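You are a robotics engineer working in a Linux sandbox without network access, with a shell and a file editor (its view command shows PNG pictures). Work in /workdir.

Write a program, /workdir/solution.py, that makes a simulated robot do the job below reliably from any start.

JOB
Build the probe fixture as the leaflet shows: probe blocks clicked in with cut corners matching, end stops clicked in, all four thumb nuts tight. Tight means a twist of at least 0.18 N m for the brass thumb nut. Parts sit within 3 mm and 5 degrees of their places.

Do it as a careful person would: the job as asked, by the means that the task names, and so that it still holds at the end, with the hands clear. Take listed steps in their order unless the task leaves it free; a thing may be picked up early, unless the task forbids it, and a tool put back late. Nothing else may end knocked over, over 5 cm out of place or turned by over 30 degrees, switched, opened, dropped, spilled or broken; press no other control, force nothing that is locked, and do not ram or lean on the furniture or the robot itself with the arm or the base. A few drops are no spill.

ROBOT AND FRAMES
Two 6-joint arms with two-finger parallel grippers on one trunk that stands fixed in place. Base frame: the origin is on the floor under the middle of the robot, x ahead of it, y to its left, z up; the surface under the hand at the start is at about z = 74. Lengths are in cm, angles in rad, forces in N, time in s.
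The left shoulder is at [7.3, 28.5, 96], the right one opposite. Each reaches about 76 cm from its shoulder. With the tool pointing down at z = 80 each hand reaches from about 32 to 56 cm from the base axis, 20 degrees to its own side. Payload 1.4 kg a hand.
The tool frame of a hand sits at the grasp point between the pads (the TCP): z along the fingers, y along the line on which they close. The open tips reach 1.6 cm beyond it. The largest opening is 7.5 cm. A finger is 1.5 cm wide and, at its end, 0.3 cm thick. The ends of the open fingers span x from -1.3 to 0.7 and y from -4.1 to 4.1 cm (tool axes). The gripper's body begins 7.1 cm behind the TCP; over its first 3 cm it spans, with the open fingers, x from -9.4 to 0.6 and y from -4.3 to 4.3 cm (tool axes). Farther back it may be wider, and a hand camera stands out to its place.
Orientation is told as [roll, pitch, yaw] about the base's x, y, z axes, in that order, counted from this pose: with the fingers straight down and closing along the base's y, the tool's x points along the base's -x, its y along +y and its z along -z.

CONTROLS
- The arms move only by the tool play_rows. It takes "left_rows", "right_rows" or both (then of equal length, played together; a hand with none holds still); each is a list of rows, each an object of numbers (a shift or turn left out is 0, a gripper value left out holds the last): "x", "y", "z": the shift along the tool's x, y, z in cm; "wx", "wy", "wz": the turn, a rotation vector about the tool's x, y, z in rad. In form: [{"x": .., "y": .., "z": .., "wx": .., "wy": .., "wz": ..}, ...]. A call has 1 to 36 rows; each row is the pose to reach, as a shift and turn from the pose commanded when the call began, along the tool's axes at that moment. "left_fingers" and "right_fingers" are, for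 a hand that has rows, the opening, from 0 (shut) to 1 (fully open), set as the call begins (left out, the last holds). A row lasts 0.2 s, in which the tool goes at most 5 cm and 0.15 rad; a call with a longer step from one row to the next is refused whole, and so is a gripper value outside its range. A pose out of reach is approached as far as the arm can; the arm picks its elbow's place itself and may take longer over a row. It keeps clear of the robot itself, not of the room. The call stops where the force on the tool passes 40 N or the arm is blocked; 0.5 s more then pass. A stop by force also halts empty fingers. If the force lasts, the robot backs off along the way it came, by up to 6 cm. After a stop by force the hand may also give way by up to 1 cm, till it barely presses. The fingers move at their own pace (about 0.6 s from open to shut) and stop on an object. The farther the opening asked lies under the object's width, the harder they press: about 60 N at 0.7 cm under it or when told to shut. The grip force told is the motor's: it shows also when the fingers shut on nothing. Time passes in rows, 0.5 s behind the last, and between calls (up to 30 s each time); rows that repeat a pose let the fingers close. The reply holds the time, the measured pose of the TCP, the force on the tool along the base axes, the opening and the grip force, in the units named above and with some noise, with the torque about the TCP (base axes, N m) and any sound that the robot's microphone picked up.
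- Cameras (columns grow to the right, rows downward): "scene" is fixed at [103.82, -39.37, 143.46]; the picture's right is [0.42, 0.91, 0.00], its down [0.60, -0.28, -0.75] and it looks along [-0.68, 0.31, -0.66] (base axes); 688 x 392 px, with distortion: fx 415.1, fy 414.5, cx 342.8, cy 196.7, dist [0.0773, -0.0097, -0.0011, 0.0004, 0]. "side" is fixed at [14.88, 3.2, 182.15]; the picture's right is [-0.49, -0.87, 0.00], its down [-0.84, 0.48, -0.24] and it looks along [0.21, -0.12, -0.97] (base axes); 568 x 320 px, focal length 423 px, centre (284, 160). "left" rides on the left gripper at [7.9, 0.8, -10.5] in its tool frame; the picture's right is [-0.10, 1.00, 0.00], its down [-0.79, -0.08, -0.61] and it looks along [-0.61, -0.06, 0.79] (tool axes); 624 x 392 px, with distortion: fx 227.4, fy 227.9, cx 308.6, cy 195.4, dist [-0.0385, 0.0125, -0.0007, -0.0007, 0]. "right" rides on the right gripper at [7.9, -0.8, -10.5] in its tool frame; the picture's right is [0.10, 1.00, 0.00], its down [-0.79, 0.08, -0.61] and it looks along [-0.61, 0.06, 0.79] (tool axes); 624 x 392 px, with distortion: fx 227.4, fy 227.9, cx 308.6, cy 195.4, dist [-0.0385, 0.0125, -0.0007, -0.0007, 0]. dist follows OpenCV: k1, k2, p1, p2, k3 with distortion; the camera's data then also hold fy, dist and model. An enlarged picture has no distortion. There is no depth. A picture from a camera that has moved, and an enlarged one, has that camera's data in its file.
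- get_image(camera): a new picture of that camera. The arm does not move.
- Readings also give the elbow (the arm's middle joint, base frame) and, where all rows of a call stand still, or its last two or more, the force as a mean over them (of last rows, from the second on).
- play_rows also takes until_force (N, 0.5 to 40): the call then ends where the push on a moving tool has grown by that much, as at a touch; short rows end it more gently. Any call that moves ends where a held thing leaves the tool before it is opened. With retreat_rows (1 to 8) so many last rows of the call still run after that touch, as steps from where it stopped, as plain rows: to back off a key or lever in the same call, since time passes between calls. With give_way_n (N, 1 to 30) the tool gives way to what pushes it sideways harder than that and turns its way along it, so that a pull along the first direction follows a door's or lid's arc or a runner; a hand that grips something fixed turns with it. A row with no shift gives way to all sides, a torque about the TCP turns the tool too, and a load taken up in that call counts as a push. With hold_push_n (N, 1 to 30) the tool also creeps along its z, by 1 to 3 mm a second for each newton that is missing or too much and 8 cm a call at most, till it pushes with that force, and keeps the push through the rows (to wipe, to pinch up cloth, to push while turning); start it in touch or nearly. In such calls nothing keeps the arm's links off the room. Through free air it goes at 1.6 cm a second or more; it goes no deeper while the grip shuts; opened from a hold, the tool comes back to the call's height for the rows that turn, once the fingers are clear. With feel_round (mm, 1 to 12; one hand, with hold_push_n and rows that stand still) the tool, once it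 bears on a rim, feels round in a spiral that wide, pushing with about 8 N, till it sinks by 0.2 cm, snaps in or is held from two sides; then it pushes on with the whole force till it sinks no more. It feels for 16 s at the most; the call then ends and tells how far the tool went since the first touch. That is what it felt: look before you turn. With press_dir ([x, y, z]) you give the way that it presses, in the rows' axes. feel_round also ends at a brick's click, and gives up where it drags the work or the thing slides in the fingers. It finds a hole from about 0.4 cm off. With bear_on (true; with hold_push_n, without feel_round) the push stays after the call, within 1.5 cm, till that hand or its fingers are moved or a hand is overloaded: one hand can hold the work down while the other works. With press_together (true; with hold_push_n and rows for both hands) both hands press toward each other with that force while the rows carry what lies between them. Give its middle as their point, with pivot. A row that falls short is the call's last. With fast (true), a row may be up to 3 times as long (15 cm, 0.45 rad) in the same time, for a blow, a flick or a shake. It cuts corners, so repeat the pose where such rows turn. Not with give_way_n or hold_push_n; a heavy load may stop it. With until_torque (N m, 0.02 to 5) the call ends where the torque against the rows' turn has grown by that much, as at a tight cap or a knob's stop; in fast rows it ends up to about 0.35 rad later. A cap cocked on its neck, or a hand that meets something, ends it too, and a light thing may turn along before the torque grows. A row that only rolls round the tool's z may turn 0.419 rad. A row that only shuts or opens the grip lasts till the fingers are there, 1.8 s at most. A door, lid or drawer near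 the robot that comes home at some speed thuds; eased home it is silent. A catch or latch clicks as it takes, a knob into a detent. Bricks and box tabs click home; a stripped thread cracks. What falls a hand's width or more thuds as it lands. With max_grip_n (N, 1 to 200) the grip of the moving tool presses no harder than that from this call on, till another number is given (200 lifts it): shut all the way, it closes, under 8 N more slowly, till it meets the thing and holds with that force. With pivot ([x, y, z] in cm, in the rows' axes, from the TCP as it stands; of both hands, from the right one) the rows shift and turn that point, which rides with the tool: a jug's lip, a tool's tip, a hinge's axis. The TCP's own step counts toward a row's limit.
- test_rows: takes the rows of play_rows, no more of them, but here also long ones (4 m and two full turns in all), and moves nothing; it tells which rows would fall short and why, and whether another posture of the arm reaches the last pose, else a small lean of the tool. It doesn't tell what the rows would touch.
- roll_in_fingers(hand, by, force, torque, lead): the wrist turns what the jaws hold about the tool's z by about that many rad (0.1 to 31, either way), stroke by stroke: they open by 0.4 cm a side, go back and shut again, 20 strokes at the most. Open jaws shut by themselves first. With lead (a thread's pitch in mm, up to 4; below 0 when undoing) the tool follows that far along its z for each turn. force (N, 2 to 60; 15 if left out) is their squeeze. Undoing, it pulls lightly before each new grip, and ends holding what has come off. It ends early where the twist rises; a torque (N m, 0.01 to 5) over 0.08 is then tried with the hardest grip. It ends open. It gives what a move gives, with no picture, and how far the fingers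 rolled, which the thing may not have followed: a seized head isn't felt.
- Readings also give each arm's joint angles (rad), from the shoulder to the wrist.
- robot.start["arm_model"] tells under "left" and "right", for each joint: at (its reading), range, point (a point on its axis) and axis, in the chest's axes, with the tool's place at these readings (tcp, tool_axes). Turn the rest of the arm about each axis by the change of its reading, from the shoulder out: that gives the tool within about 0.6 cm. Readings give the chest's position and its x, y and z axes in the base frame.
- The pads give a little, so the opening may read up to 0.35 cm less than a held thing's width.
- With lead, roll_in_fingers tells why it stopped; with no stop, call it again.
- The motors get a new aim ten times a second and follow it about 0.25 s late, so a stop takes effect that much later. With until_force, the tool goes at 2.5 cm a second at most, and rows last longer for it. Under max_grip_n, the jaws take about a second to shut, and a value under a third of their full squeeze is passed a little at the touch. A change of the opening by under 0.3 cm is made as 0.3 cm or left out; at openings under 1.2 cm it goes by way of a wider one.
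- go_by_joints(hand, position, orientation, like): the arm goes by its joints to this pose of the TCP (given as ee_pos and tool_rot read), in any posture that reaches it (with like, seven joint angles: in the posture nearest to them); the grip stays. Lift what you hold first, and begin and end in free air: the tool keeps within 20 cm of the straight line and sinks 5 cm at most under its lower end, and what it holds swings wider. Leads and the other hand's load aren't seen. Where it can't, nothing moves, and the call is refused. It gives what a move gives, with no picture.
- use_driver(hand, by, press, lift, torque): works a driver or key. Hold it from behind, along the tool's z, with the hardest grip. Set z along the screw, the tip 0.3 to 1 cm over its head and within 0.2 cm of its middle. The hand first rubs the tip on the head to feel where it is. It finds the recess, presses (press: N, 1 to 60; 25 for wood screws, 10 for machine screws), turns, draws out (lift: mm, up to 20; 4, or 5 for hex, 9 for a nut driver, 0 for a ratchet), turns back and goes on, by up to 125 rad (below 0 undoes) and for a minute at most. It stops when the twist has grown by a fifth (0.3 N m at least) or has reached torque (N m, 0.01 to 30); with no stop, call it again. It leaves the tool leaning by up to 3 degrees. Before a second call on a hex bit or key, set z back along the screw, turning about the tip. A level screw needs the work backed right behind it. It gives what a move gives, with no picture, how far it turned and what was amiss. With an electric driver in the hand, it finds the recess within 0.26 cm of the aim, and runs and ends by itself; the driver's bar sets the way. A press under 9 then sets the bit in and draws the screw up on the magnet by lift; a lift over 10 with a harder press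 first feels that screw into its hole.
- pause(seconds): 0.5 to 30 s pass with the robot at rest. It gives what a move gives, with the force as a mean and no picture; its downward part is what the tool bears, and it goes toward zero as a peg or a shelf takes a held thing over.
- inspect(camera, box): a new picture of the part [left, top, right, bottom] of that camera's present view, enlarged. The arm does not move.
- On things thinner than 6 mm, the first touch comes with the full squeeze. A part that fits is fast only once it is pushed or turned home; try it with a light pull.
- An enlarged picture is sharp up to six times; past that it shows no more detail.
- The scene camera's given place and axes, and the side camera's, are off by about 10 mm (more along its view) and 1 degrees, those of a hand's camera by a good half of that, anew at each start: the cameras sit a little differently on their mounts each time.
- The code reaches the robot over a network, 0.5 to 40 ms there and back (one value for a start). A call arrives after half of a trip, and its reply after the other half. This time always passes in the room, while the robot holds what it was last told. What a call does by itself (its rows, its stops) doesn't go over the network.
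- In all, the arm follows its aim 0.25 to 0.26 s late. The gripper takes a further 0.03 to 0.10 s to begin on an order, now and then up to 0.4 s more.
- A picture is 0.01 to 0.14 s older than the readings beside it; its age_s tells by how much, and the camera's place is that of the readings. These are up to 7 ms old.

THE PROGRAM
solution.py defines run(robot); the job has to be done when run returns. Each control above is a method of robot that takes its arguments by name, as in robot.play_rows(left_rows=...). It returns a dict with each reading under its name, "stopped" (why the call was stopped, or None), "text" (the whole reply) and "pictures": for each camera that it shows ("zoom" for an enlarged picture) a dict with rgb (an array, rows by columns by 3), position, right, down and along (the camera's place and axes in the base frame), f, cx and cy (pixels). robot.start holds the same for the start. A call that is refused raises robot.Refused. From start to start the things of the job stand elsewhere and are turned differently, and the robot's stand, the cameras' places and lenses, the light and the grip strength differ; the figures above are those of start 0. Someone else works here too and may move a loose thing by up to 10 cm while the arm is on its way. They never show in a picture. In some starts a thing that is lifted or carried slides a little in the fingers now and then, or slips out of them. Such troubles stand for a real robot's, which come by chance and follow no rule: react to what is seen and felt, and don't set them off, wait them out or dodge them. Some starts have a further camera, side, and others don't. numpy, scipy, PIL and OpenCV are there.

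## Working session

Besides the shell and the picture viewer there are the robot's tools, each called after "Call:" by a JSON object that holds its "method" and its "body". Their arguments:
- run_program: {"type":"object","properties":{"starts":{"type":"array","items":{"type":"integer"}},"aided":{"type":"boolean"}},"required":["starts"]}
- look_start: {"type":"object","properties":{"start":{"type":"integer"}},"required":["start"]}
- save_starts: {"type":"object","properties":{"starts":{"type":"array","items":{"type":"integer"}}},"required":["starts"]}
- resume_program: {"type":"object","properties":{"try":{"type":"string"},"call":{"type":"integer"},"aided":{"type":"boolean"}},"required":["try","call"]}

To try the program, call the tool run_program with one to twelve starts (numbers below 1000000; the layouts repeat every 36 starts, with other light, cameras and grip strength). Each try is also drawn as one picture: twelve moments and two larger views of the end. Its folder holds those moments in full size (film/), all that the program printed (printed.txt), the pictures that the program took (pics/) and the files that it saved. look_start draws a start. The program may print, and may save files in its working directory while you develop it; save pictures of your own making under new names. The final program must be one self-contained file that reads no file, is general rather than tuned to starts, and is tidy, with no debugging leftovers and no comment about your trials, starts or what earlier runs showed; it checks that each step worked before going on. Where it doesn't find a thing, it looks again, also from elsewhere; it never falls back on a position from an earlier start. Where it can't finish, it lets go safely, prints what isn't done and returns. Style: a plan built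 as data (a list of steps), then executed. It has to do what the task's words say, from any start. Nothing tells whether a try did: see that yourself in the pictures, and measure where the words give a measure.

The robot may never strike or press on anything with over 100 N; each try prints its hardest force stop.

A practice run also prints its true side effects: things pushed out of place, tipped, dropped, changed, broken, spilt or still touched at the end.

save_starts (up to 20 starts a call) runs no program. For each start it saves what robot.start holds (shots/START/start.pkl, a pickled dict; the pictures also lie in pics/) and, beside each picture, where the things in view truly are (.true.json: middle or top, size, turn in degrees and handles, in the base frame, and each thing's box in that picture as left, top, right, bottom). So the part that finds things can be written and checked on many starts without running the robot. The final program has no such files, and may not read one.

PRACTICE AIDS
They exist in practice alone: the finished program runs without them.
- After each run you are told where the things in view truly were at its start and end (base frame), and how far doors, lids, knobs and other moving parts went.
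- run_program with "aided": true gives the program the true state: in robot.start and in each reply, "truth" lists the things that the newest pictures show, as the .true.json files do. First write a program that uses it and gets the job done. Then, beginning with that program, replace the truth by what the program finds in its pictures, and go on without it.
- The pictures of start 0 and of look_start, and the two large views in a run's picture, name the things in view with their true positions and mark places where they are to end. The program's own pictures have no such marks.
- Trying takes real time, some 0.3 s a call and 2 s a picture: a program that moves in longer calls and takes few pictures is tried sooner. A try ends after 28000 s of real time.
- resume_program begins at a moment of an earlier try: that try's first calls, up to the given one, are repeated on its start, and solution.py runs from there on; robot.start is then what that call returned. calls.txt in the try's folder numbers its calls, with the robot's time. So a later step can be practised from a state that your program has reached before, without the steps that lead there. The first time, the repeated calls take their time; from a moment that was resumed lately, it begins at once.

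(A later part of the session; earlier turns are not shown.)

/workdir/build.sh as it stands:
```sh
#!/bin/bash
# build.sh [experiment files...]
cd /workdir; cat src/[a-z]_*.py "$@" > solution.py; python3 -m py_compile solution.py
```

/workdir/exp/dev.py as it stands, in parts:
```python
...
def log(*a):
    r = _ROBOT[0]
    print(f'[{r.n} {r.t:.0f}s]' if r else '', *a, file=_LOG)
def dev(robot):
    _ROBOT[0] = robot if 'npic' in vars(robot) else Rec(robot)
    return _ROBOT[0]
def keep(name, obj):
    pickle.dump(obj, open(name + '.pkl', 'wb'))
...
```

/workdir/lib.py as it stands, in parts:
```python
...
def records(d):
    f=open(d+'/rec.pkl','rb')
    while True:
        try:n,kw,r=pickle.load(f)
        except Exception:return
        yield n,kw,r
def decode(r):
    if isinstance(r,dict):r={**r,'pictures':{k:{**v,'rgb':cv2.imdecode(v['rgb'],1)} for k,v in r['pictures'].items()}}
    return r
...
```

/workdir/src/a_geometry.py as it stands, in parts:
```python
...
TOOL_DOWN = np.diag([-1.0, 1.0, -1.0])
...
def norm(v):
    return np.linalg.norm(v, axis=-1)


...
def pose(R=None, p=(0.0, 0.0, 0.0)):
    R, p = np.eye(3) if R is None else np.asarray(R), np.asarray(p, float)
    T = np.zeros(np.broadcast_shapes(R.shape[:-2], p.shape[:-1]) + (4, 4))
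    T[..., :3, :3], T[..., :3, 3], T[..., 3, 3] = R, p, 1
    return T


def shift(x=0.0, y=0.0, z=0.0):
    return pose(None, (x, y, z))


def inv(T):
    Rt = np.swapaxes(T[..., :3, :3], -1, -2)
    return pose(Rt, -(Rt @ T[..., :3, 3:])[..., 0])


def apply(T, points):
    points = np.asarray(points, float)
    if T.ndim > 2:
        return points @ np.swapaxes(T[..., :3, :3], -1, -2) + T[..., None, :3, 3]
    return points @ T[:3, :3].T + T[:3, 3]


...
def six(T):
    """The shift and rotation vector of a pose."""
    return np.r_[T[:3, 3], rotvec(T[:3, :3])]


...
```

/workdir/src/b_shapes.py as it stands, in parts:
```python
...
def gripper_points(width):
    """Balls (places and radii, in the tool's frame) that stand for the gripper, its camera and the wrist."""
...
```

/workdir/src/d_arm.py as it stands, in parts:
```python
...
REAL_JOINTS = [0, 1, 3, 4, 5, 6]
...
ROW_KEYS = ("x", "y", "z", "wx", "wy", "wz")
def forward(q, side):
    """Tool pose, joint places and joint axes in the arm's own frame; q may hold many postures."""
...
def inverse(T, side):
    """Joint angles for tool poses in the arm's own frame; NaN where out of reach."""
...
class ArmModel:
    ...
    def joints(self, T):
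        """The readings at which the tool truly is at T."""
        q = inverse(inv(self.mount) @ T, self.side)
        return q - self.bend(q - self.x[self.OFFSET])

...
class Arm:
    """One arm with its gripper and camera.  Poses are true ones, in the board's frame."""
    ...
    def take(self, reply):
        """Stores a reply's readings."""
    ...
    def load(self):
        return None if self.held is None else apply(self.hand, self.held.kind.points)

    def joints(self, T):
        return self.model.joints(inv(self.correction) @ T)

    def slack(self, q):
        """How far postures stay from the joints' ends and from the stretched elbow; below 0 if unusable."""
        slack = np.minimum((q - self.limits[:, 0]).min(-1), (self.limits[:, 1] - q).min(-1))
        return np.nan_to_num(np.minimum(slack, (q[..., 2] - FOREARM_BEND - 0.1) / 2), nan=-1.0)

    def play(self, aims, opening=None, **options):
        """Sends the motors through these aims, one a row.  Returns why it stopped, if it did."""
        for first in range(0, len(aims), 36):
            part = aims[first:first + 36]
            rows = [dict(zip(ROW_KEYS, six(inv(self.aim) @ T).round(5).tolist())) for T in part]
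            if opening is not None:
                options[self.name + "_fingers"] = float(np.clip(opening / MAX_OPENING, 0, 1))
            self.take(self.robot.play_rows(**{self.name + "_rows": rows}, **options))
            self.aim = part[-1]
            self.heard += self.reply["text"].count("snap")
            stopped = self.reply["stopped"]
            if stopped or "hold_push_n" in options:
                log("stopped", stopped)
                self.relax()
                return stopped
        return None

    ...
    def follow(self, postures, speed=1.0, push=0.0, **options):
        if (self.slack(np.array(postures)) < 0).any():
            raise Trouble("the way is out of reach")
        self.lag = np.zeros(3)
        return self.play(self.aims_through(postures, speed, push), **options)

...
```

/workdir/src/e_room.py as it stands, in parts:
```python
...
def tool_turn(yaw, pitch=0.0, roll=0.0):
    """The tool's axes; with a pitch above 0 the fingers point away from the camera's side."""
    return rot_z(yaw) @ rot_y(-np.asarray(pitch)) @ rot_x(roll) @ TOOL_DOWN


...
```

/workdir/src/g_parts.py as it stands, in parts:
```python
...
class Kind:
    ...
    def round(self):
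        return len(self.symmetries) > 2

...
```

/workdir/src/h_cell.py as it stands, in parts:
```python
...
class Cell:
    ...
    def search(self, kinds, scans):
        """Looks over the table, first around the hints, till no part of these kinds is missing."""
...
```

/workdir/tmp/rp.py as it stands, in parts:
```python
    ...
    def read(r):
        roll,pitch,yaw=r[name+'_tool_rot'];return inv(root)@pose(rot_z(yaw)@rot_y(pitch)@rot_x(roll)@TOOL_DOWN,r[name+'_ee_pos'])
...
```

```bash
cd /workdir && cat > lg <<'E'
#!/bin/bash
# lg run_start from to [exclude]
awk -v a=${2:-0} -v b=${3:-99999} '{n=$1; gsub(/\[/,"",n); if (n+0>=a && n+0<=b) print}' runs/$1/log.txt | grep -vE "${4:-marks|SNAP|CPU|lifted|heat|fingers (left|right)}" | sed -E 's/ +/ /g; s/\[ /\[/g; s/ \]/\]/g; s/ probe block//; s/^\[([0-9]+) [0-9]+s\]/\1/' | cut -c1-${W:-150}
E
chmod +x lg; ./lg 029_start28 72; echo; ./lg 029_start33 72
```

```text
78 identify spring 2 [-1.44 -43.55 1.14] up [0. 0. 1.] yaw 5 m 0.55 fill 0.82 score 7.0 gap -0.16
84 identify green 2 [-4.54 -51.47 0.94] up [1. -0. 0.] yaw -144 m 0.08 fill 0.14 score -3.9 gap -0.36
84 TROUBLE click in the green - the green probe block is not where it was
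89 identify green 1 [-7.04 -53.77 1.53] up [0. 0. 1.] yaw 77 m 0.84 fill 0.98 score 11.5 gap 0.21
95 identify green 2 [-6.76 -53.87 1.43] up [0. -0. 1.] yaw -103 m 0.86 fill 0.94 score 16.3 gap 0.10
98 key green [-0.65 -0.63 0.42] 0.38
101 key green [-0.59 -0.72 0.36] 0.74
101 keyed green -103 [0. -0. 1.]
101 pick green right cost 0.9 open 5.2 lean 15 rest None
102 TROUBLE click in the green - row 1 steps farther than a row can; nothing moved
104 TROUBLE click in the green - row 1 steps farther than a row can; nothing moved
106 TROUBLE click in the green - row 1 steps farther than a row can; nothing moved

72 leaflet [14.73 3.33 0.] 2.6666666666666665
72 refit tray 0.74 613 [-1.7 -31.23 -0. -0. 0. -0.11]
72 refit floating plate 0.72 1034 [-1.53 32.01 -0. 0. 0.01 133.1]
72 identify green 1 [-19.85 -36.25 1.87] up [-0. -0. 1.] yaw 74 m 1.00 fill 0.98 score 11.1 gap 0.54
72 identify blue 1 [6.29 -28.52 2.35] up [0. 0. 1.] yaw 180 m 0.91 fill 0.91 score 11.2 gap 0.32
72 identify red 1 [6.17 -33.93 2.17] up [0. -0. 1.] yaw 180 m 1.00 fill 0.94 score 11.8 gap 0.14
72 identify thumb nut 2 [-2.96 -39.52 2.36] up [0. 0. 1.] yaw 0 m 0.70 fill 0.91 score 10.6 gap 0.18
72 identify end stop 2 [0.63 -22.77 2.1] up [0. -0. 1.] yaw 0 m 0.96 fill 0.99 score 11.1 gap 0.05
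72 identify end stop 2 [0.42 -33.84 2.36] up [-0. -0. 1.] yaw 0 m 0.90 fill 0.99 score 10.0 gap 0.31
72 identify end stop 2 [0.36 -39.4 2.19] up [-0. -0. 1.] yaw -1 m 0.95 fill 1.00 score 10.8 gap 0.14
72 identify end stop 2 [0.54 -28.34 2.24] up [0. -0. 1.] yaw 0 m 0.99 fill 0.99 score 11.0 gap 0.19
72 identify thumb nut 2 [-9.91 -28.32 2.36] up [0. -0. 1.] yaw 2 m 0.60 fill 0.81 score 9.0 gap 0.19
72 identify thumb nut 2 [-10.07 -33.83 2.67] up [0. 0. 1.] yaw -2 m 0.63 fill 0.76 score 7.8 gap 0.50
72 identify thumb nut 1 [-15.35 -7.32 1.11] up [0. 1. 0.] yaw 167 m 0.07 fill 0.00 score 1.1 gap -0.17
78 identify yellow 2 [-17.07 -7.91 1.51] up [-0. -0. 1.] yaw -49 m 0.91 fill 0.98 score 17.6 gap 0.18
78 identify end stop 1 [-24.53 -11.38 1.23] up [0.73 -0.05 -0.68] yaw 39 m 0.29 fill 0.93 score 4.4 gap -0.01
85 identify thumb nut 2 [-23.94 -13.66 1.09] up [0. 1. -0.] yaw 90 m 0.03 fill 0.01 score -3.1 gap -0.19
85 identify end stop 1 [-15.02 7.42 1.13] up [0.74 -0.67 -0.06] yaw -150 m 0.35 fill 0.00 score 2.1 gap -0.12
91 identify thumb nut 2 [-16.65 7.28 1.9] up [0. -0. 1.] yaw 0 m 0.77 fill 0.95 score 11.3 gap 0.43
91 identify spring 2 [-11.79 -22.05 2.26] up [-0. -0. 1.] yaw -3 m 0.52 fill 0.89 score 6.8 gap 0.26
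91 identify spring 2 [-3.41 -48.48 1.16] up [0. 0. 1.] yaw 0 m 0.42 fill 0.79 score 5.7 gap -0.14
98 identify spring 2 [-3.13 -48.34 1.29] up [0. -0. 1.] yaw 3 m 0.56 fill 0.81 score 7.0 gap -0.01
98 identify spring 2 [-6.67 -39.46 2.38] up [-0. -0. 1.] yaw 2 m 0.60 fill 0.89 score 6.5 gap 0.38
98 identify spring 1 [-8.12 3.66 1.03] up [-0. 1. 0.] yaw 2 m 0.65 fill 0.88 score 5.3 gap -0.62
104 identify green 2 [-20. -36.26 1.54] up [-0. 0. 1.] yaw 74 m 0.93 fill 0.96 score 17.4 gap 0.21
108 key green [0.8 -0.47 0.37] 0.1
111 key green [0.92 0.18 0.35] 0.91
111 keyed green 74 [-0. 0. 1.]
111 pick green right cost 0.6 open 5.2 lean 0 rest None
115 see green [-0.79 0.32 1.11 -0.04 0.22 0.53] m 0.89 n 106 fill 0.96
119 down [18.39 0.18 20.55]
119 TROUBLE click in the green - the fingers didn't get down round the green probe block
125 TROUBLE click in the green - row 1 steps farther than a row can; nothing moved
131 TROUBLE click in the green - row 1 steps farther than a row can; nothing moved
137 TROUBLE click in the green - row 1 steps farther than a row can; nothing moved
```

```bash
cd /workdir && cat > tmp/calls.py <<'E'
exec(open('/workdir/lib.py').read())
d,a,b=sys.argv[1],int(sys.argv[2]),int(sys.argv[3])
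for i,(n,kw,r) in enumerate(records('/workdir/runs/'+d)):
    if a<=i<=b and n!='inspect':
        arm=kw.get('hand') or ('left' if 'left_rows' in kw else 'right')
        rows=kw.get(arm+'_rows')
        s=f"{i} {n[:4]} {arm[0]} "+(f"{len(rows)} rows last {np.array(list(rows[-1].values()))} " if rows else '')+str({k:v for k,v in kw.items() if 'rows' not in k and k not in('hand','position','orientation','like')} or '')
        if isinstance(r,str):print(s,'REFUSED',r[:80],np.array(list(rows[0].values())) if rows else '')
        else:print(s,'->',np.array(r[arm+'_ee_pos']),'F',np.array(r[arm+'_force']).round(0),'w',r[arm+'_gripper_width'],'q',np.array(r[arm+'_joint angles'])[REAL_JOINTS] if len(sys.argv)>4 else '',r['stopped'] or '')
    if i>b:break
E
python3 tmp/calls.py 029_start28 99 106 q; python3 tmp/calls.py 029_start33 112 126 q
```

```text
99 play r 13 rows last [ 1.98  7.1  -0.66 -0.57 -0.29 -0.76] {'right_fingers': 1.0} -> [ 30.13 -31.42  81.82] F [-0. -1.  0.] w 7.48 q [ 0.24 -0.12  2.76  0.04  2.18  0.69] 
102 play r 15 rows last [-0.6  -9.69  4.52  0.69  0.65  1.36] {'right_fingers': 0.6933333333333334} REFUSED row 1 steps farther than a row can; nothing moved [ 1.45 -1.87 -0.97  0.19  0.21  0.34]
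103 play r 12 rows last [ 0.97 -1.96 -1.24  0.19  0.17  0.32]  -> [ 27.57 -32.02  82.02] F [-1.  0. -1.] w 7.48 q [ 0.17 -0.1   2.64  0.4   2.14  1.09] 
104 play r 3 rows last [-0.15 -2.14 -2.4   0.19  0.16  0.3 ]  REFUSED row 1 steps farther than a row can; nothing moved [ 0.5  -2.03 -1.63  0.18  0.15  0.29]
105 play r 11 rows last [ 1.25 -2.02 -1.14  0.19  0.17  0.31]  -> [ 25.08 -31.72  82.4 ] F [ 0. -1. -1.] w 7.48 q [ 0.08 -0.08  2.56  0.67  2.02  1.43] 
106 play r 3 rows last [-0.05 -1.93 -2.59  0.17  0.16  0.3 ]  REFUSED row 1 steps farther than a row can; nothing moved [ 0.45 -1.81 -1.75  0.17  0.15  0.29]
112 play l 28 rows last [ 13.82   5.36 -65.06  -1.26   0.3   -1.51]  -> [ 33.78  42.36 100.69] F [-1. -0. -1.] w 7.45 q [-0.42  0.24  1.44  1.4   1.56 -0.02] 
113 play r 20 rows last [22.24  6.5  17.08 -0.09 -0.02 -1.74] {'right_fingers': 0.6933333333333334} -> [ 21.63 -27.43  82.97] F [-0. -0.  0.] w 5.19 q [ 0.35 -0.21  2.64  0.64  1.57 -0.76] 
116 play r 5 rows last [ 0.32  0.01  1.4  -0.01  0.02 -0.02]  -> [ 21.69 -27.68  81.61] F [ 0. -0.  1.] w 5.19 q [ 0.35 -0.15  2.67  0.57  1.58 -0.78] 
117 play r 5 rows last [-0.12 -0.06  0.84  0.   -0.01  0.02]  -> [ 21.81 -27.76  80.82] F [ 0. -0.  2.] w 5.19 q [ 0.34 -0.12  2.68  0.52  1.58 -0.78] 
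118 play r 5 rows last [ 0.17  0.36  1.3  -0.   -0.    0.  ]  -> [ 21.69 -27.77  80.09] F [-0.  1.  1.] w 5.19 q [ 0.34 -0.09  2.7   0.47  1.58 -0.77] 
119 play r 5 rows last [ 0.07  0.05  1.02  0.    0.   -0.  ]  -> [ 21.72 -27.8   79.06] F [-1.  0.  1.] w 5.19 q [ 0.34 -0.04  2.72  0.41  1.58 -0.77] 
120 play r 5 rows last [-0.74 -2.26 -2.21  0.    0.    0.14]  -> [ 23.77 -28.13  81.21] F [ 0.  0. -1.] w 5.19 q [ 0.27 -0.04  2.59  0.53  1.57 -0.71] 
121 play r 3 rows last [-0.94 -2.25 -3.7   0.    0.    0.12]  -> [ 25.78 -28.81  84.82] F [-0. -0. -2.] w 5.19 q [ 0.2  -0.07  2.44  0.71  1.57 -0.66] 
122 play r 9 rows last [-3.73 -1.51 -0.36 -0.16  0.06 -0.57] {'right_fingers': 1.0} -> [ 29.52 -27.23  85.84] F [-0. -0.  0.] w 7.49 q [ 0.26  0.13  2.2   0.91  1.53 -1.16] 
125 play r 20 rows last [-5.76  5.04 -2.63  0.15 -0.18  1.83] {'right_fingers': 1.0} REFUSED row 1 steps farther than a row can; nothing moved [ 1.31 -1.89 -2.74  0.03 -0.02  0.17]
126 play r 5 rows last [ 1.5  -2.08 -2.57  0.   -0.02  0.15]  -> [ 31.54 -28.85  88.08] F [-2. -0. -0.] w 7.49 q [ 0.17  0.16  2.06  1.01  1.52 -1.11] 
```

```bash
cd /workdir && sed -n 36,46p src/d_arm.py && cat > tmp/t.py <<'E'
exec(open('/workdir/lib.py').read())
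for d,idx in(('029_start33',(113,116,118,119,120,121,122)),('029_start28',(96,99,103))):
  for i,(n,kw,r) in enumerate(records('/workdir/runs/'+d)):
    if i==0:
        class R:start=decode(r)
        a=Arm(R,'right',np.eye(4));print(a.limits.T)
    if i in idx:
        a.take(r);c=np.array(r['right_joint angles'])[REAL_JOINTS]
        print(i,inverse(a.read,1),c,forward(c,1)[0][:3,3]-a.read[:3,3],r['right_joint angles'][2])
E
python3 tmp/t.py
```

```text
    local = rot_z(-heading) @ R
    swing = -np.arcsin(np.clip(local[..., 1, 2], -1, 1))
    pitch = np.arctan2(local[..., 0, 2], local[..., 2, 2]) % (2 * math.pi)
    rest = rot_x(-swing) @ rot_y(-pitch) @ local
    out = norm(centre[..., :2]) - SHOULDER - WRIST_LINK * np.sin(pitch)
    up = centre[..., 2] - WRIST_LINK * np.cos(pitch)
    cosine = (out ** 2 + up ** 2 - UPPER_ARM ** 2 - FOREARM ** 2) / (2 * UPPER_ARM * FOREARM)
    bend = np.arccos(np.where(np.abs(cosine) < 1, cosine, np.nan))
    lean = np.arctan2(out, up) - np.arctan2(FOREARM * np.sin(bend), UPPER_ARM + FOREARM * np.cos(bend))
    elbow = bend + FOREARM_BEND
    return np.stack([side * heading, lean, elbow, pitch - lean - elbow, side * swing + math.pi / 2,
[[-2.58 -1.54  0.03 -1.54  0.03 -2.06]
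 [ 3.02  2.06  3.05  1.54  3.11  2.06]]
113 [ 0.35 -0.21  2.64  0.64  1.57 -0.75] [ 0.35 -0.21  2.64  0.64  1.57 -0.76] [-0.02 -0.02 -0.04] 0.0
116 [ 0.35 -0.15  2.66  0.57  1.58 -0.77] [ 0.35 -0.15  2.67  0.57  1.58 -0.78] [-0.04 -0.05 -0.03] 0.0
118 [ 0.34 -0.09  2.7   0.47  1.58 -0.77] [ 0.34 -0.09  2.7   0.47  1.58 -0.77] [ 0.04  0.   -0.  ] 0.0
119 [ 0.34 -0.05  2.72  0.41  1.58 -0.77] [ 0.34 -0.04  2.72  0.41  1.58 -0.77] [ 0.01 -0.01 -0.03] 0.0
120 [ 0.27 -0.04  2.59  0.53  1.57 -0.71] [ 0.27 -0.04  2.59  0.53  1.57 -0.71] [ 0.04 -0.04  0.02] 0.0
121 [ 0.2  -0.07  2.44  0.71  1.57 -0.66] [ 0.2  -0.07  2.44  0.71  1.57 -0.66] [ 0.07 -0.01  0.02] 0.0
122 [ 0.26  0.13  2.19  0.91  1.53 -1.16] [ 0.26  0.13  2.2   0.91  1.53 -1.16] [-0.07 -0.05 -0.04] 0.0
[[-2.58 -1.54  0.03 -1.54  0.03 -2.06]
 [ 3.02  2.06  3.05  1.54  3.11  2.06]]
96 [ 0.15 -0.1   2.63  0.52  2.25  1.32] [ 0.15 -0.1   2.63  0.52  2.25  1.32] [ 0.01 -0.03  0.02] 0.0
99 [ 0.24 -0.12  2.76  0.03  2.18  0.69] [ 0.24 -0.12  2.76  0.04  2.18  0.69] [-0.03 -0.02 -0.02] 0.0
103 [ 0.17 -0.1   2.64  0.4   2.14  1.09] [ 0.17 -0.1   2.64  0.4   2.14  1.09] [ 0.01  0.01 -0.03] 0.0
```

```bash
cd /workdir && cat > tmp/t.py <<'E'
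exec(open('/workdir/lib.py').read())
import collections,re
for d,idx in(('029_start33',(113,)),('029_start28',(99,))):
  for i,(n,kw,r) in enumerate(records('/workdir/runs/'+d)):
    if i in idx:print(r['text'][:700],[k for k in r if 'left' not in k and 'right' not in k])
C=collections.Counter()
for d in glob.glob('/workdir/runs/02[249]_*'):
  for i,(n,kw,r) in enumerate(records(d)):
    if n=='play_rows' and isinstance(r,dict):
        for l in r['text'].split('\n'):
            if not re.match(r'(left|right)_|t:|chest',l):C[re.sub(r'[-\d.]+','#',l)[:150]]+=1
for k,v in C.most_common(25):print(v,k)
E
python3 tmp/t.py
```

```text
t: 202.5
left_ee_pos: [33.8, 42.38, 100.69]
left_tool_rot: [-0.01, -0.059, 0.398]
left_force: [0.4, 0.3, -1.5]
left_wrist_torque: [0.01, -0.02, -0.01]
left_gripper_width: 7.45
left_gripper_force: 0.0
left_joint angles: [-0.422, 0.244, 0.0, 1.435, 1.403, 1.56, -0.024]
left_elbow: [13.59, 33.41, 121.6]
right_ee_pos: [21.63, -27.43, 82.97]
right_tool_rot: [-0.047, -0.054, 1.107]
right_force: [-0.1, -0.3, 0.0]
right_wrist_torque: [0.03, -0.01, 0.01]
right_gripper_width: 5.19
right_gripper_force: 0.1
right_joint angles: [0.351, -0.209, 0.0, 2.641, 0.639, 1.567, -0.756]
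right_elbow: [2.69, -31.21, 121.81]
right hand out of reach, approached as far as the arm can: row 18 (row 18: the arm would meet ['stopped', 'text', 't', 'chest position', 'chest axes', 'head pan, tilt', 'pictures']
t: 156.1
left_ee_pos: [32.36, 42.1, 100.72]
left_tool_rot: [0.03, 0.004, 0.501]
left_force: [1.1, 0.5, 0.2]
left_wrist_torque: [0.01, -0.01, 0.02]
left_gripper_width: 7.47
left_gripper_force: 0.1
left_joint angles: [-0.426, 0.248, 0.0, 1.438, 1.459, 1.599, 0.075]
left_elbow: [13.72, 33.5, 121.59]
right_ee_pos: [30.13, -31.42, 81.82]
right_tool_rot: [-0.138, -0.735, -0.548]
right_force: [-0.5, -0.8, 0.1]
right_wrist_torque: [0.03, 0.04, -0.05]
right_gripper_width: 7.48
right_gripper_force: 0.1
right_joint angles: [0.241, -0.117, 0.0, 2.759, 0.035, 2.176, 0.695]
right_elbow: [4.89, -30.32, 122.2]
right hand out of reach, approached as far as the arm can: row 9 (row 9: the arm would meet the ro ['stopped', 'text', 't', 'chest position', 'chest axes', 'pictures']
840 right joints allow a turn about the tool's z of: [#, #]
524 left joints allow a turn about the tool's z of: [#, #]
239 stops so far: #
68 head pan, tilt: [#, #]
16 heard: snap
6 right hand out of reach, approached as far as the arm can: row # (row #: the arm would meet the robot's body; short by # cm and # rad)
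2 stopped in row # (right hand): the arm was blocked; the commanded pose is now the measured one
2 right hand out of reach, approached as far as the arm can: row # (row #: the arm is stretched; short by # cm and # rad)
1 left hand out of reach, approached as far as the arm can: row # (row #: the arm would meet the robot's body; short by # cm and # rad)
1 heard: pop
```

```bash
cd /workdir && cat > tmp/t.py <<'E'
exec(open('/workdir/lib.py').read())
import collections,re
for d in sorted(glob.glob('/workdir/runs/0[12]*_*')):
  if not os.path.exists(d+'/rec.pkl'):continue
  for i,(n,kw,r) in enumerate(records(d)):
    if i==0:
        try:
            class R:start=decode(r)
            A={k:Arm(R,k,np.eye(4)) for k in('left','right')}
        except Exception:break
    if n=='play_rows' and isinstance(r,dict):
        for l in r['text'].split('\n'):
            if 'out of reach' in l or 'pop' in l:
                a=A['left' if 'left_rows' in kw else 'right'];a.take(r);T,pl,_=forward(a.q,a.side)
                print(d[-11:],i,a.name[0],re.sub('.*as the arm can: ','',l)[:100],len(kw[a.name+'_rows']),'q',a.q,'tcp',np.array(r[a.name+'_ee_pos']).round(0),'wrist',apply(a.root,pl[3]).round(0))
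E
python3 tmp/t.py | cut -c1-230
```

```text
029_start20 354 r heard: pop 4 q [ 0.48  1.08  0.96  0.75  1.06 -0.99] tcp [53. -0. 79.] wrist [ 50.  -7. 102.]
029_start20 363 r row 9 (row 9: the arm would meet the robot's body; short by 0.8 cm and 0.017 rad) 10 q [ 1.24  0.82  1.35  0.96  1.84 -0.12] tcp [24.  7. 82.] wrist [ 21.  12. 105.]
029_start20 419 r row 1 (row 1: the arm is stretched; short by 0.5 cm and 0.0 rad) 6 q [0.26 1.43 0.31 0.93 1.63 0.37] tcp [ 64. -14.  78.] wrist [ 58. -16. 101.]
029_start20 421 r row 1 (row 1: the arm is stretched; short by 0.9 cm and 0.0 rad) 4 q [0.26 1.36 0.36 0.86 1.63 0.37] tcp [ 66. -14.  81.] wrist [ 57. -17. 104.]
029_start28 99 r row 9 (row 9: the arm would meet the robot's body; short by 0.9 cm and 0.14 rad) 13 q [ 0.24 -0.12  2.76  0.03  2.18  0.69] tcp [ 30. -31.  82.] wrist [ 21. -26. 104.]
029_start31 81 l row 8 (row 8: the arm would meet the robot's body; short by 1.3 cm and 0.052 rad) 9 q [ 0.39 -0.08  2.45  0.87  1.37  0.49] tcp [18. 19. 86.] wrist [ 26.  22. 109.]
029_start31 88 r row 24 (row 24: the arm would meet the robot's body; short by 0.5 cm and 0.017 rad) 25 q [ 1.02  0.48  1.81  0.52  1.02 -0.47] tcp [21.  8. 85.] wrist [ 25.   1. 108.]
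029_start31 138 r row 12 (row 12: the arm would meet the robot's body; short by 0.4 cm and 0.035 rad) 12 q [ 0.71  0.35  2.38  0.78  1.99 -0.41] tcp [ 23. -27.  82.] wrist [ 26. -13. 101.]
029_start33 113 r row 18 (row 18: the arm would meet the robot's body; short by 1.3 cm and 0.07 rad) 20 q [ 0.35 -0.21  2.64  0.64  1.57 -0.75] tcp [ 22. -27.  83.] wrist [ 22. -24. 107.]
029_start33 118 r row 4 (row 4: the arm would meet the robot's body; short by 0.4 cm and 0.0 rad) 5 q [ 0.34 -0.09  2.7   0.47  1.58 -0.77] tcp [ 22. -28.  80.] wrist [ 22. -24. 104.]
```

```bash
cd /workdir && cat > exp/p3.py <<'E'

import re
def run(robot):
    robot = dev(robot)
    a=Arm(robot,'right',np.eye(4));l=Arm(robot,'left',np.eye(4))
    l.follow([l.joints(pose(TOOL_DOWN,[30,45,100]))])
    rng=np.random.default_rng(int(robot.start['left_ee_pos'][0]*1000));out=[]
    while len(out)<260:
        R=tool_turn(rng.uniform(-2.2,2.6),rng.normal(0.1,.5),rng.normal(0,.2))
        end=np.array([rng.uniform(8,16),rng.uniform(-58,22),rng.uniform(75,90)])
        way=np.array([pose(R,end+[(34-k)*.7,0,0]) for k in range(35)])
        ok=a.slack(a.joints(way))>.02
        n=int(np.cumprod(ok).sum())
        if n<12:continue
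        way=way[:n]
        rows=[dict(zip(ROW_KEYS,six(inv(a.root@a.aim)@T).round(5).tolist())) for T in way]
        try:t=robot.test_rows(right_rows=rows)['text']
        except robot.Refused as e:t='REF'+str(e)
        if len(out)<4:print(t[-400:])
        out.append((way,t))
    keep('out',out)
E
./build.sh exp/dev.py exp/p3.py
```

```text
(no output)
```

Call:
{"method": "run_program", "body": {"starts": [0,18]}}

```text
start 0: the program ran to its end; ended at 11 s after 261 calls; force stops 0; side effects: none; picture: runs/030_start0/film.png
truly, at the start (base frame, cm): white floating plate middle [39.6, 25.0, 75.3], turned -63.0 degrees; steel spring middle [62.4, -28.6, 75.3], turned -47.0 degrees; steel spring middle [34.8, -46.9, 75.3], turned -90.0 degrees; steel spring middle [27.0, -29.8, 75.3], turned -58.0 degrees; steel spring middle [29.6, -7.1, 75.3], turned 8.0 degrees; red probe block middle [51.4, -29.9, 76.3], turned -88.0 degrees; yellow probe block middle [26.4, -14.2, 75.5], turned -8.0 degrees; blue probe block middle [51.2, -24.4, 76.3], turned -88.0 degrees; green probe block middle [63.9, -33.4, 75.5], turned -159.0 degrees; brass thumb nut middle [36.3, -17.7, 75.7], turned -98.0 degrees; orange end stop middle [45.3, -19.1, 75.8], turned -88.0 degrees; brass thumb nut middle [35.0, -24.8, 75.7], turned -88.0 degrees; orange end stop middle [45.4, -24.6, 75.8], turned -88.0 degrees; brass thumb nut middle [38.3, -29.9, 75.7], turned -40.0 degrees; orange end stop middle [45.6, -30.1, 75.8], turned -88.0 degrees; brass thumb nut middle [41.3, -50.2, 75.0], turned -41.0 degrees
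truly, at the end (base frame, cm): white floating plate middle [39.6, 25.0, 75.3], turned -63.0 degrees; steel spring middle [62.4, -28.6, 75.3], turned -47.0 degrees; steel spring middle [34.8, -46.9, 75.3], turned -90.0 degrees; steel spring middle [27.0, -29.8, 75.3], turned -58.0 degrees; steel spring middle [29.6, -7.1, 75.3], turned 8.0 degrees; red probe block middle [51.4, -29.9, 76.3], turned -88.0 degrees; yellow probe block middle [26.4, -14.2, 75.5], turned -8.0 degrees; blue probe block middle [51.2, -24.4, 76.3], turned -88.0 degrees; green probe block middle [63.9, -33.4, 75.5], turned -159.0 degrees; brass thumb nut middle [36.3, -17.7, 75.7], turned -98.0 degrees; orange end stop middle [45.3, -19.1, 75.8], turned -88.0 degrees; brass thumb nut middle [35.0, -24.8, 75.7], turned -88.0 degrees; orange end stop middle [45.4, -24.6, 75.8], turned -88.0 degrees; brass thumb nut middle [38.3, -29.9, 75.7], turned -40.0 degrees; orange end stop middle [45.6, -30.1, 75.8], turned -88.0 degrees; brass thumb nut middle [41.3, -50.2, 75.0], turned -41.0 degrees
right hand would fall short: row 27, 28, 29, 30, 31, 32, 33, 34, 35 (row 27: the arm would meet the robot's body; short by 0.5 cm and 0.0 rad; no clear posture reaches the last pose from here)
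right hand would fall short: row 17, 18, 19 (row 17: the arm would meet the robot's body; short by 0.8 cm and 0.0 rad; no clear posture reaches the last pose from here; it does with the tool turned by [0.07, 0.436, 0.279] rad about the base axes)
right hand would fall short: row 23, 24, 25, 26, 27, 28, 29, 30, 31, 32, 33, 34, 35 (row 23: the arm would meet the robot's body; short by 0.5 cm and 0.0 rad; no clear posture reaches the last pose from here)
every row is in reach

start 18: the program ran to its end; ended at 4 s after 261 calls; force stops 0; side effects: none; picture: runs/030_start18/film.png
truly, at the start (base frame, cm): white floating plate middle [32.5, 40.2, 75.3], turned -85.0 degrees; steel spring middle [33.8, 22.1, 75.3], turned -131.0 degrees; steel spring middle [34.7, -34.3, 75.3], turned -13.0 degrees; steel spring middle [29.8, 2.8, 75.3], turned -150.0 degrees; steel spring middle [50.3, -30.1, 75.3], turned 154.0 degrees; red probe block middle [49.0, -17.0, 76.3], turned -91.0 degrees; yellow probe block middle [31.7, 8.0, 75.5], turned 20.0 degrees; blue probe block middle [49.1, -11.5, 76.3], turned -91.0 degrees; green probe block middle [39.3, -32.8, 75.5], turned 166.0 degrees; brass thumb nut middle [29.8, 16.4, 75.0], turned 85.0 degrees; orange end stop middle [43.4, -5.9, 75.8], turned -91.0 degrees; brass thumb nut middle [32.9, -11.3, 75.7], turned -91.0 degrees; orange end stop middle [43.3, -11.4, 75.8], turned -91.0 degrees; brass thumb nut middle [32.8, -16.8, 75.7], turned -91.0 degrees; orange end stop middle [43.2, -16.9, 75.8], turned -91.0 degrees; brass thumb nut middle [26.1, -29.1, 75.0], turned 85.0 degrees
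truly, at the end (base frame, cm): white floating plate middle [32.5, 40.2, 75.3], turned -85.0 degrees; steel spring middle [33.8, 22.1, 75.3], turned -131.0 degrees; steel spring middle [34.7, -34.3, 75.3], turned -13.0 degrees; steel spring middle [29.8, 2.8, 75.3], turned -150.0 degrees; steel spring middle [50.3, -30.1, 75.3], turned 154.0 degrees; red probe block middle [49.0, -17.0, 76.3], turned -91.0 degrees; yellow probe block middle [31.7, 8.0, 75.5], turned 20.0 degrees; blue probe block middle [49.1, -11.5, 76.3], turned -91.0 degrees; green probe block middle [39.3, -32.8, 75.5], turned 166.0 degrees; brass thumb nut middle [29.8, 16.4, 75.0], turned 85.0 degrees; orange end stop middle [43.4, -5.9, 75.8], turned -91.0 degrees; brass thumb nut middle [32.9, -11.3, 75.7], turned -91.0 degrees; orange end stop middle [43.3, -11.4, 75.8], turned -91.0 degrees; brass thumb nut middle [32.8, -16.8, 75.7], turned -91.0 degrees; orange end stop middle [43.2, -16.9, 75.8], turned -91.0 degrees; brass thumb nut middle [26.1, -29.1, 75.0], turned 85.0 degrees
right hand would fall short: row 18, 19, 20, 21, 22, 23, 24, 25, 26, 27, 28, 29, 30, 31, 32, 33, 34 (row 18: the arm would meet the robot's body; short by 0.4 cm and 0.0 rad; no clear posture reaches the last pose from here)
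right hand would fall short: row 29, 30, 31, 32, 33, 34, 35 (row 29: the arm would meet the robot's body; short by 0.9 cm and 0.0 rad; no clear posture reaches the last pose from here)
right hand would fall short: row 27, 28, 29, 30, 31, 32, 33, 34, 35 (row 27: the arm would meet the robot's body; short by 0.8 cm and 0.0 rad; no clear posture reaches the last pose from here)
right hand would fall short: row 30 (row 30: the arm would meet the robot's body; short by 0.4 cm and 0.0 rad; no clear posture reaches the last pose from here; it does with the tool turned by [0.0, 0.244, 0.07] rad about the base axes)
```

View /workdir/start0/pics/000_scene.png

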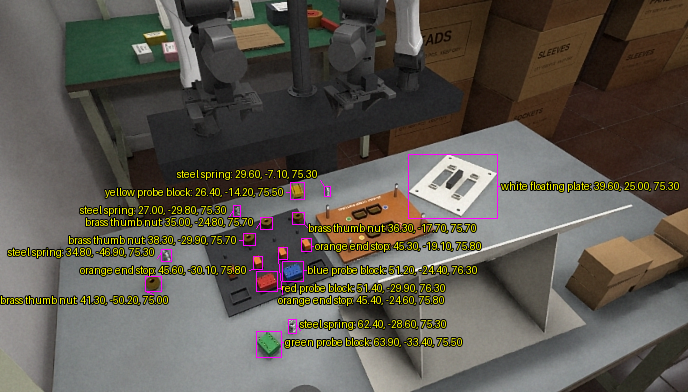

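```bash
cd /workdir && cat > tmp/t.py <<'E'
exec(open('/workdir/lib.py').read())
import re
from scipy.optimize import least_squares
B=[];F=[]
root=shift(5.3,-28.5,96)
for i,(n,kw,r) in enumerate(records('/workdir/runs/030_start0')):
    class R:start=decode(r)
    root=Arm(R,'right',np.eye(4)).root;break
print(root[:3,3])
for s in (0,18):
    for way,t in pickle.load(open(f'/workdir/runs/030_start{s}/out.pkl','rb')):
        m=re.search(r"row (\d+): (.*?); short by ([\d.]+) cm and ([\d.]+)",t)
        if m and 'body' in m[2]:
            k=int(m[1])-1
            if k>0:B.append((way[k],float(m[3]),float(m[4])));F+=list(way[max(k-6,0):k-1])
        elif m:print(m[2])
        else:F+=list(way[-4:])
T=np.array([b[0] for b in B]);short=np.array([b[1] for b in B]);F=np.array(F);print(len(T),len(F))
pts,rad=gripper_points(7.5)
def gap(T,p):
    w=apply(T,pts);lo=np.array([-20,-p[1],p[2]]);hi=np.array([p[0],p[1],p[3]])
    d=np.abs(w-(lo+hi)/2)-(hi-lo)/2
    g=norm(np.maximum(d,0))+np.minimum(d.max(-1),0)-rad
    return g
r=least_squares(lambda p:gap(T,p).min(1)+short-p[4],[13,42,84,93,2],loss='soft_l1');print(r.x,np.percentile(r.fun,[1,5,25,50,75,95,99]))
g=gap(T,r.x);k=g.argmin(1)
q=inverse(inv(root)@T,1)
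for i in np.argsort(-np.abs(r.fun))[:22]:print(round(r.fun[i],1),'tcp',T[i,:3,3].round(0),'ball',pts[k[i]].round(0),apply(T[i],pts[k[i]]).round(0),'q',q[i].round(1))
print('free',np.percentile(gap(F,r.x).min(1)-r.x[4],[0,1,5,25]))
pickle.dump((T,short,F,root),open('/workdir/tmp/body.pkl','wb'))
E
python3 tmp/t.py
```

```text
[  6.01 -30.    96.  ]
the arm would meet the other arm
386 2436
[ 47.85  75.3   49.7  117.99 -31.55] [-2.09 -1.36 -0.33  0.07  0.25  1.55  3.65]
6.6 tcp [ 26. -28.  90.] ball [-0. -5. -5.] [ 24. -34.  93.] q [-0.1 -0.5  2.5  0.6  1.4  0.2]
4.8 tcp [ 22. -22.  86.] ball [-0.  5. -4.] [ 22. -20.  91.] q [-0.  -0.1  2.5  0.7  1.  -0.2]
4.1 tcp [ 20. -32.  89.] ball [1. 4. 2.] [ 20. -29.  87.] q [-0.  -0.2  2.4  1.   1.7 -0. ]
3.9 tcp [ 24. -21.  88.] ball [ 0.  4. -2.] [ 20. -18.  90.] q [ 0.4 -0.5  2.6  0.6  1.4 -0.2]
3.6 tcp [ 26. -23.  90.] ball [  9.  -1. -11.] [ 12. -25.  92.] q [ 0.3 -0.8  2.8  0.4  1.6  0.3]
3.4 tcp [ 25. -36.  88.] ball [  9.   1. -11.] [ 14. -27.  92.] q [-0.1 -0.6  2.7  0.5  1.9  0.4]
3.3 tcp [ 21. -31.  84.] ball [ 1. -4.  2.] [ 19. -35.  83.] q [-0.  -0.   2.5  0.8  1.7  0.3]
2.8 tcp [ 14. -50.  90.] ball [  9.   1. -11.] [ 12. -36.  91.] q [-1.  -0.8  2.8  0.4  1.8  0.2]
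-2.7 tcp [33.  0. 77.] ball [ -4.   0. -20.] [15. -4. 88.] q [ 1.1  0.7  2.5 -1.2  2.4  0.3]
2.7 tcp [ 20. -24.  82.] ball [ 1. -4.  2.] [ 18. -27.  80.] q [-0.   0.1  2.6  0.6  1.2  0.2]
2.6 tcp [ 19. -30.  90.] ball [1. 4. 2.] [ 15. -31.  88.] q [ 0.2 -0.6  2.6  1.2  1.5 -1.5]
2.5 tcp [ 20. -21.  82.] ball [-0.  2. -7.] [ 20. -21.  90.] q [ 0.3 -0.2  2.7  0.5  1.4  0.3]
-2.4 tcp [26.  4. 76.] ball [  9.   1. -11.] [16. -2. 85.] q [1.2 0.8 1.6 0.7 1.9 0.2]
2.4 tcp [ 20. -45.  87.] ball [-0. -5. -3.] [ 15. -46.  89.] q [-0.9 -0.4  2.6  0.6  1.5  0.2]
2.3 tcp [ 17. -28.  89.] ball [1. 4. 2.] [ 13. -29.  88.] q [ 0.2 -0.4  2.5  1.2  1.3 -1.4]
2.3 tcp [ 22. -24.  82.] ball [  9.  -1. -11.] [ 10. -25.  91.] q [ 0.2 -0.3  2.8  0.4  1.5  0.3]
2.2 tcp [ 23. -19.  86.] ball [-0.  5. -5.] [ 19. -14.  89.] q [ 0.8 -0.3  2.6  0.5  1.9  0.3]
-2.1 tcp [ 22. -30.  78.] ball [  9.   1. -11.] [ 16. -40.  85.] q [-0.1 -0.   2.8  0.3  1.2 -1.2]
-2.1 tcp [ 24. -23.  82.] ball [  9.   1. -11.] [ 16. -35.  85.] q [-0.  -0.2  2.8  0.3  0.9 -0.9]
2.1 tcp [ 21. -30.  90.] ball [1. 4. 2.] [ 18. -33.  88.] q [ 0.1 -0.6  2.5  1.2  1.5 -1.9]
-2.1 tcp [ 24. -19.  75.] ball [ -4.   0. -17.] [19. -8. 88.] q [ 1.   0.6  2.4  0.5  2.  -0.8]
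2.0 tcp [ 14. -37.  89.] ball [-1. -4.  2.] [ 17. -40.  88.] q [-0.2 -0.3  2.5  1.1  1.7 -0.7]
free [-3.62 -2.04 -1.03  0.4 ]
```

```bash
cd /workdir && cat > tmp/t.py <<'E'
exec(open('/workdir/lib.py').read())
from scipy.optimize import least_squares
T,short,F,root=pickle.load(open('/workdir/tmp/body.pkl','rb'))
def bx(w,lo,hi):
    lo,hi=np.array(lo),np.array(hi);d=np.abs(w-(lo+hi)/2)-(hi-lo)/2
    return norm(np.maximum(d,0))+np.minimum(d.max(-1),0)
def gap(T,p):
    pts=np.array([[0,0,p[5]],[-4,0,-6],[-4.4,0,-13],[-4.4,0,-20],[p[6],0,p[7]]]);rad=np.array([p[8],p[9],p[10],p[10],p[11]])
    w=apply(T,pts)
    return bx(w,[-20,-p[1],p[2]],[p[0],p[1],p[3]])-rad,w,pts
best=None
rng=np.random.default_rng(0)
for _ in range(12):
    x0=np.array([13,42,84,93,0,0,8,-11,4,6,5,3])+rng.normal(0,1.5,12)
    r=least_squares(lambda p:np.r_[gap(T,p)[0].min(1)+short,np.minimum(gap(F[::4],p)[0].min(1),0),(p[0]-13)*3],x0,loss='cauchy',f_scale=.5)
    if best is None or r.cost<best.cost:best=r
r=best;e=r.fun[:len(T)];print(r.x,np.percentile(e,[1,5,25,50,75,95,99]))
g,w,pts=gap(T,r.x);k=g.argmin(1);print(np.bincount(k))
q=inverse(inv(root)@T,1)
for i in np.argsort(-np.abs(e))[:16]:print(round(e[i],1),'tcp',T[i,:3,3].round(0),k[i],w[i,k[i]].round(0),'q',q[i].round(1))
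print('free',np.percentile(gap(F,r.x)[0].min(1),[0,1,5,25]))
E
python3 tmp/t.py
```

```text
[    18.97     43.46     77.72     86.08 -77685.93      1.19      7.76    -10.65      0.83      4.55      2.49      0.41] [-2.02 -1.38 -0.43  0.16  0.63  1.86  5.12]
[130 185   2   1  68]
8.2 tcp [ 26. -28.  90.] 0 [ 27. -28.  89.] q [-0.1 -0.5  2.5  0.6  1.4  0.2]
6.3 tcp [ 26. -23.  90.] 4 [ 14. -25.  92.] q [ 0.3 -0.8  2.8  0.4  1.6  0.3]
5.9 tcp [ 25. -36.  88.] 4 [ 15. -28.  92.] q [-0.1 -0.6  2.7  0.5  1.9  0.4]
5.4 tcp [ 14. -50.  90.] 4 [ 11. -37.  91.] q [-1.  -0.8  2.8  0.4  1.8  0.2]
5.1 tcp [ 24. -21.  88.] 0 [ 24. -20.  87.] q [ 0.4 -0.5  2.6  0.6  1.4 -0.2]
3.8 tcp [ 23. -19.  86.] 0 [ 23. -19.  85.] q [ 0.8 -0.3  2.6  0.5  1.9  0.3]
3.7 tcp [ 14. -50.  79.] 1 [ 18. -51.  85.] q [-1.   0.2  2.5  0.5  1.6 -0.7]
3.1 tcp [ 22. -22.  86.] 0 [ 22. -22.  85.] q [-0.  -0.1  2.5  0.7  1.  -0.2]
2.9 tcp [ 21. -30.  90.] 0 [ 21. -30.  89.] q [ 0.1 -0.6  2.5  1.2  1.5 -1.9]
2.8 tcp [ 19. -30.  90.] 0 [ 19. -30.  89.] q [ 0.2 -0.6  2.6  1.2  1.5 -1.5]
2.7 tcp [ 17. -47.  86.] 1 [ 21. -46.  92.] q [-0.7 -0.1  2.4  0.8  1.7 -0.8]
-2.3 tcp [ 17. -18.  82.] 0 [ 17. -18.  81.] q [0.7 0.1 2.4 0.8 1.6 0.6]
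2.3 tcp [ 14. -37.  89.] 0 [ 14. -37.  88.] q [-0.2 -0.3  2.5  1.1  1.7 -0.7]
2.1 tcp [ 13. -33.  89.] 0 [ 13. -33.  88.] q [-0.4 -0.4  2.5  1.2  1.4 -0.6]
-2.1 tcp [ 15. -42.  84.] 0 [ 15. -42.  83.] q [-1.  -0.1  2.5  0.8  1.4 -0.5]
2.1 tcp [ 20. -32.  89.] 0 [ 20. -32.  88.] q [-0.  -0.2  2.4  1.   1.7 -0. ]
free [-2.62 -1.06 -0.41  0.83]
```

```bash
cd /workdir && cat > tmp/t.py <<'E'
exec(open('/workdir/lib.py').read())
from scipy.optimize import least_squares
T,short,F,root=pickle.load(open('/workdir/tmp/body.pkl','rb'))
def bx(w,lo,hi):
    lo,hi=np.array(lo),np.array(hi);d=np.abs(w-(lo+hi)/2)-(hi-lo)/2
    return norm(np.maximum(d,0))+np.minimum(d.max(-1),0)
def gap(T,p):
    pts=np.array([[p[4],0,p[5]],[p[12],0,p[13]],[-4.4,0,-13],[-4.4,0,-20],[p[6],0,p[7]]]);rad=np.array([p[8],p[9],p[10],p[10],p[11]])
    w=apply(T,pts)
    a=bx(w,[-20,-p[1],p[2]],[p[0],p[1],p[3]])-rad
    q=inverse(inv(root)@T,1);pl=apply(root,forward(q,1)[1])
    A,B=pl[:,1,None],pl[:,2,None];t=np.clip(((w-A)*(B-A)).sum(-1)/26.4**2,-.2,1)
    b=norm(w-A-t[...,None]*(B-A))-rad-p[14]
    return np.c_[a,b],w,pts
best=None
rng=np.random.default_rng(0)
for _ in range(14):
    x0=np.array([13,40,81,86,-1,-1,8,-11,5,7,5,4,-4,-6,5])+rng.normal(0,1.2,15)
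    r=least_squares(lambda p:np.r_[gap(T,p)[0].min(1)+short,np.minimum(gap(F[::4],p)[0].min(1),0),(p-x0)*.05],x0,loss='cauchy',f_scale=.4)
    if best is None or r.cost<best.cost:best=r
r=best;e=r.fun[:len(T)];print(r.x,np.percentile(e,[1,5,25,50,75,95,99]))
g,w,pts=gap(T,r.x);k=g.argmin(1);print(np.bincount(k))
q=inverse(inv(root)@T,1)
for i in np.argsort(-np.abs(e))[:12]:print(round(e[i],1),'tcp',T[i,:3,3].round(0),k[i],w[i,k[i]%5].round(0),'q',q[i].round(1))
print('free',np.percentile(gap(F,r.x)[0].min(1),[0,1,5,25]))
E
python3 tmp/t.py
```

```text
[ 19.39  43.6   75.16  86.13  -1.79   0.65   8.91 -10.15   1.32   4.03   2.    -0.49  -3.75  -5.49   5.53] [-1.66 -1.21 -0.41  0.06  0.5   1.23  2.1 ]
[105 184   2   1  64   3  11   0   0  16]
4.0 tcp [ 14. -50.  79.] 1 [ 17. -51.  84.] q [-1.   0.2  2.5  0.5  1.6 -0.7]
2.6 tcp [ 25. -56.  86.] 4 [ 19. -45.  82.] q [-0.9 -0.   3.  -1.   1.7  0.1]
2.5 tcp [ 17. -47.  86.] 1 [ 21. -46.  91.] q [-0.7 -0.1  2.4  0.8  1.7 -0.8]
-2.2 tcp [17. -2. 77.] 1 [20. -2. 83.] q [1.1 0.6 2.  0.7 1.6 1.2]
2.1 tcp [ 15. -50.  79.] 1 [ 20. -49.  83.] q [-0.8  0.4  2.3  0.7  1.9 -0.8]
-2.1 tcp [ 18. -15.  78.] 1 [ 21. -14.  84.] q [0.9 0.2 2.5 0.5 1.8 0.9]
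2.1 tcp [ 13. -50.  82.] 1 [ 18. -49.  85.] q [-0.8  0.3  2.3  0.7  2.  -0.9]
2.0 tcp [ 12. -39.  90.] 5 [ 11. -40.  89.] q [-0.9 -0.3  2.4  1.2  1.8  1. ]
-1.9 tcp [17.  0. 77.] 1 [21.  1. 82.] q [1.1 0.7 1.8 0.9 1.6 1.2]
1.9 tcp [ 26. -28.  90.] 9 [ 14. -27.  96.] q [-0.1 -0.5  2.5  0.6  1.4  0.2]
-1.7 tcp [ 15. -42.  84.] 0 [ 16. -43.  84.] q [-1.  -0.1  2.5  0.8  1.4 -0.5]
1.7 tcp [ 20. -24.  82.] 1 [ 24. -26.  87.] q [-0.   0.1  2.6  0.6  1.2  0.2]
free [-2.25 -0.94 -0.21  0.86]
```

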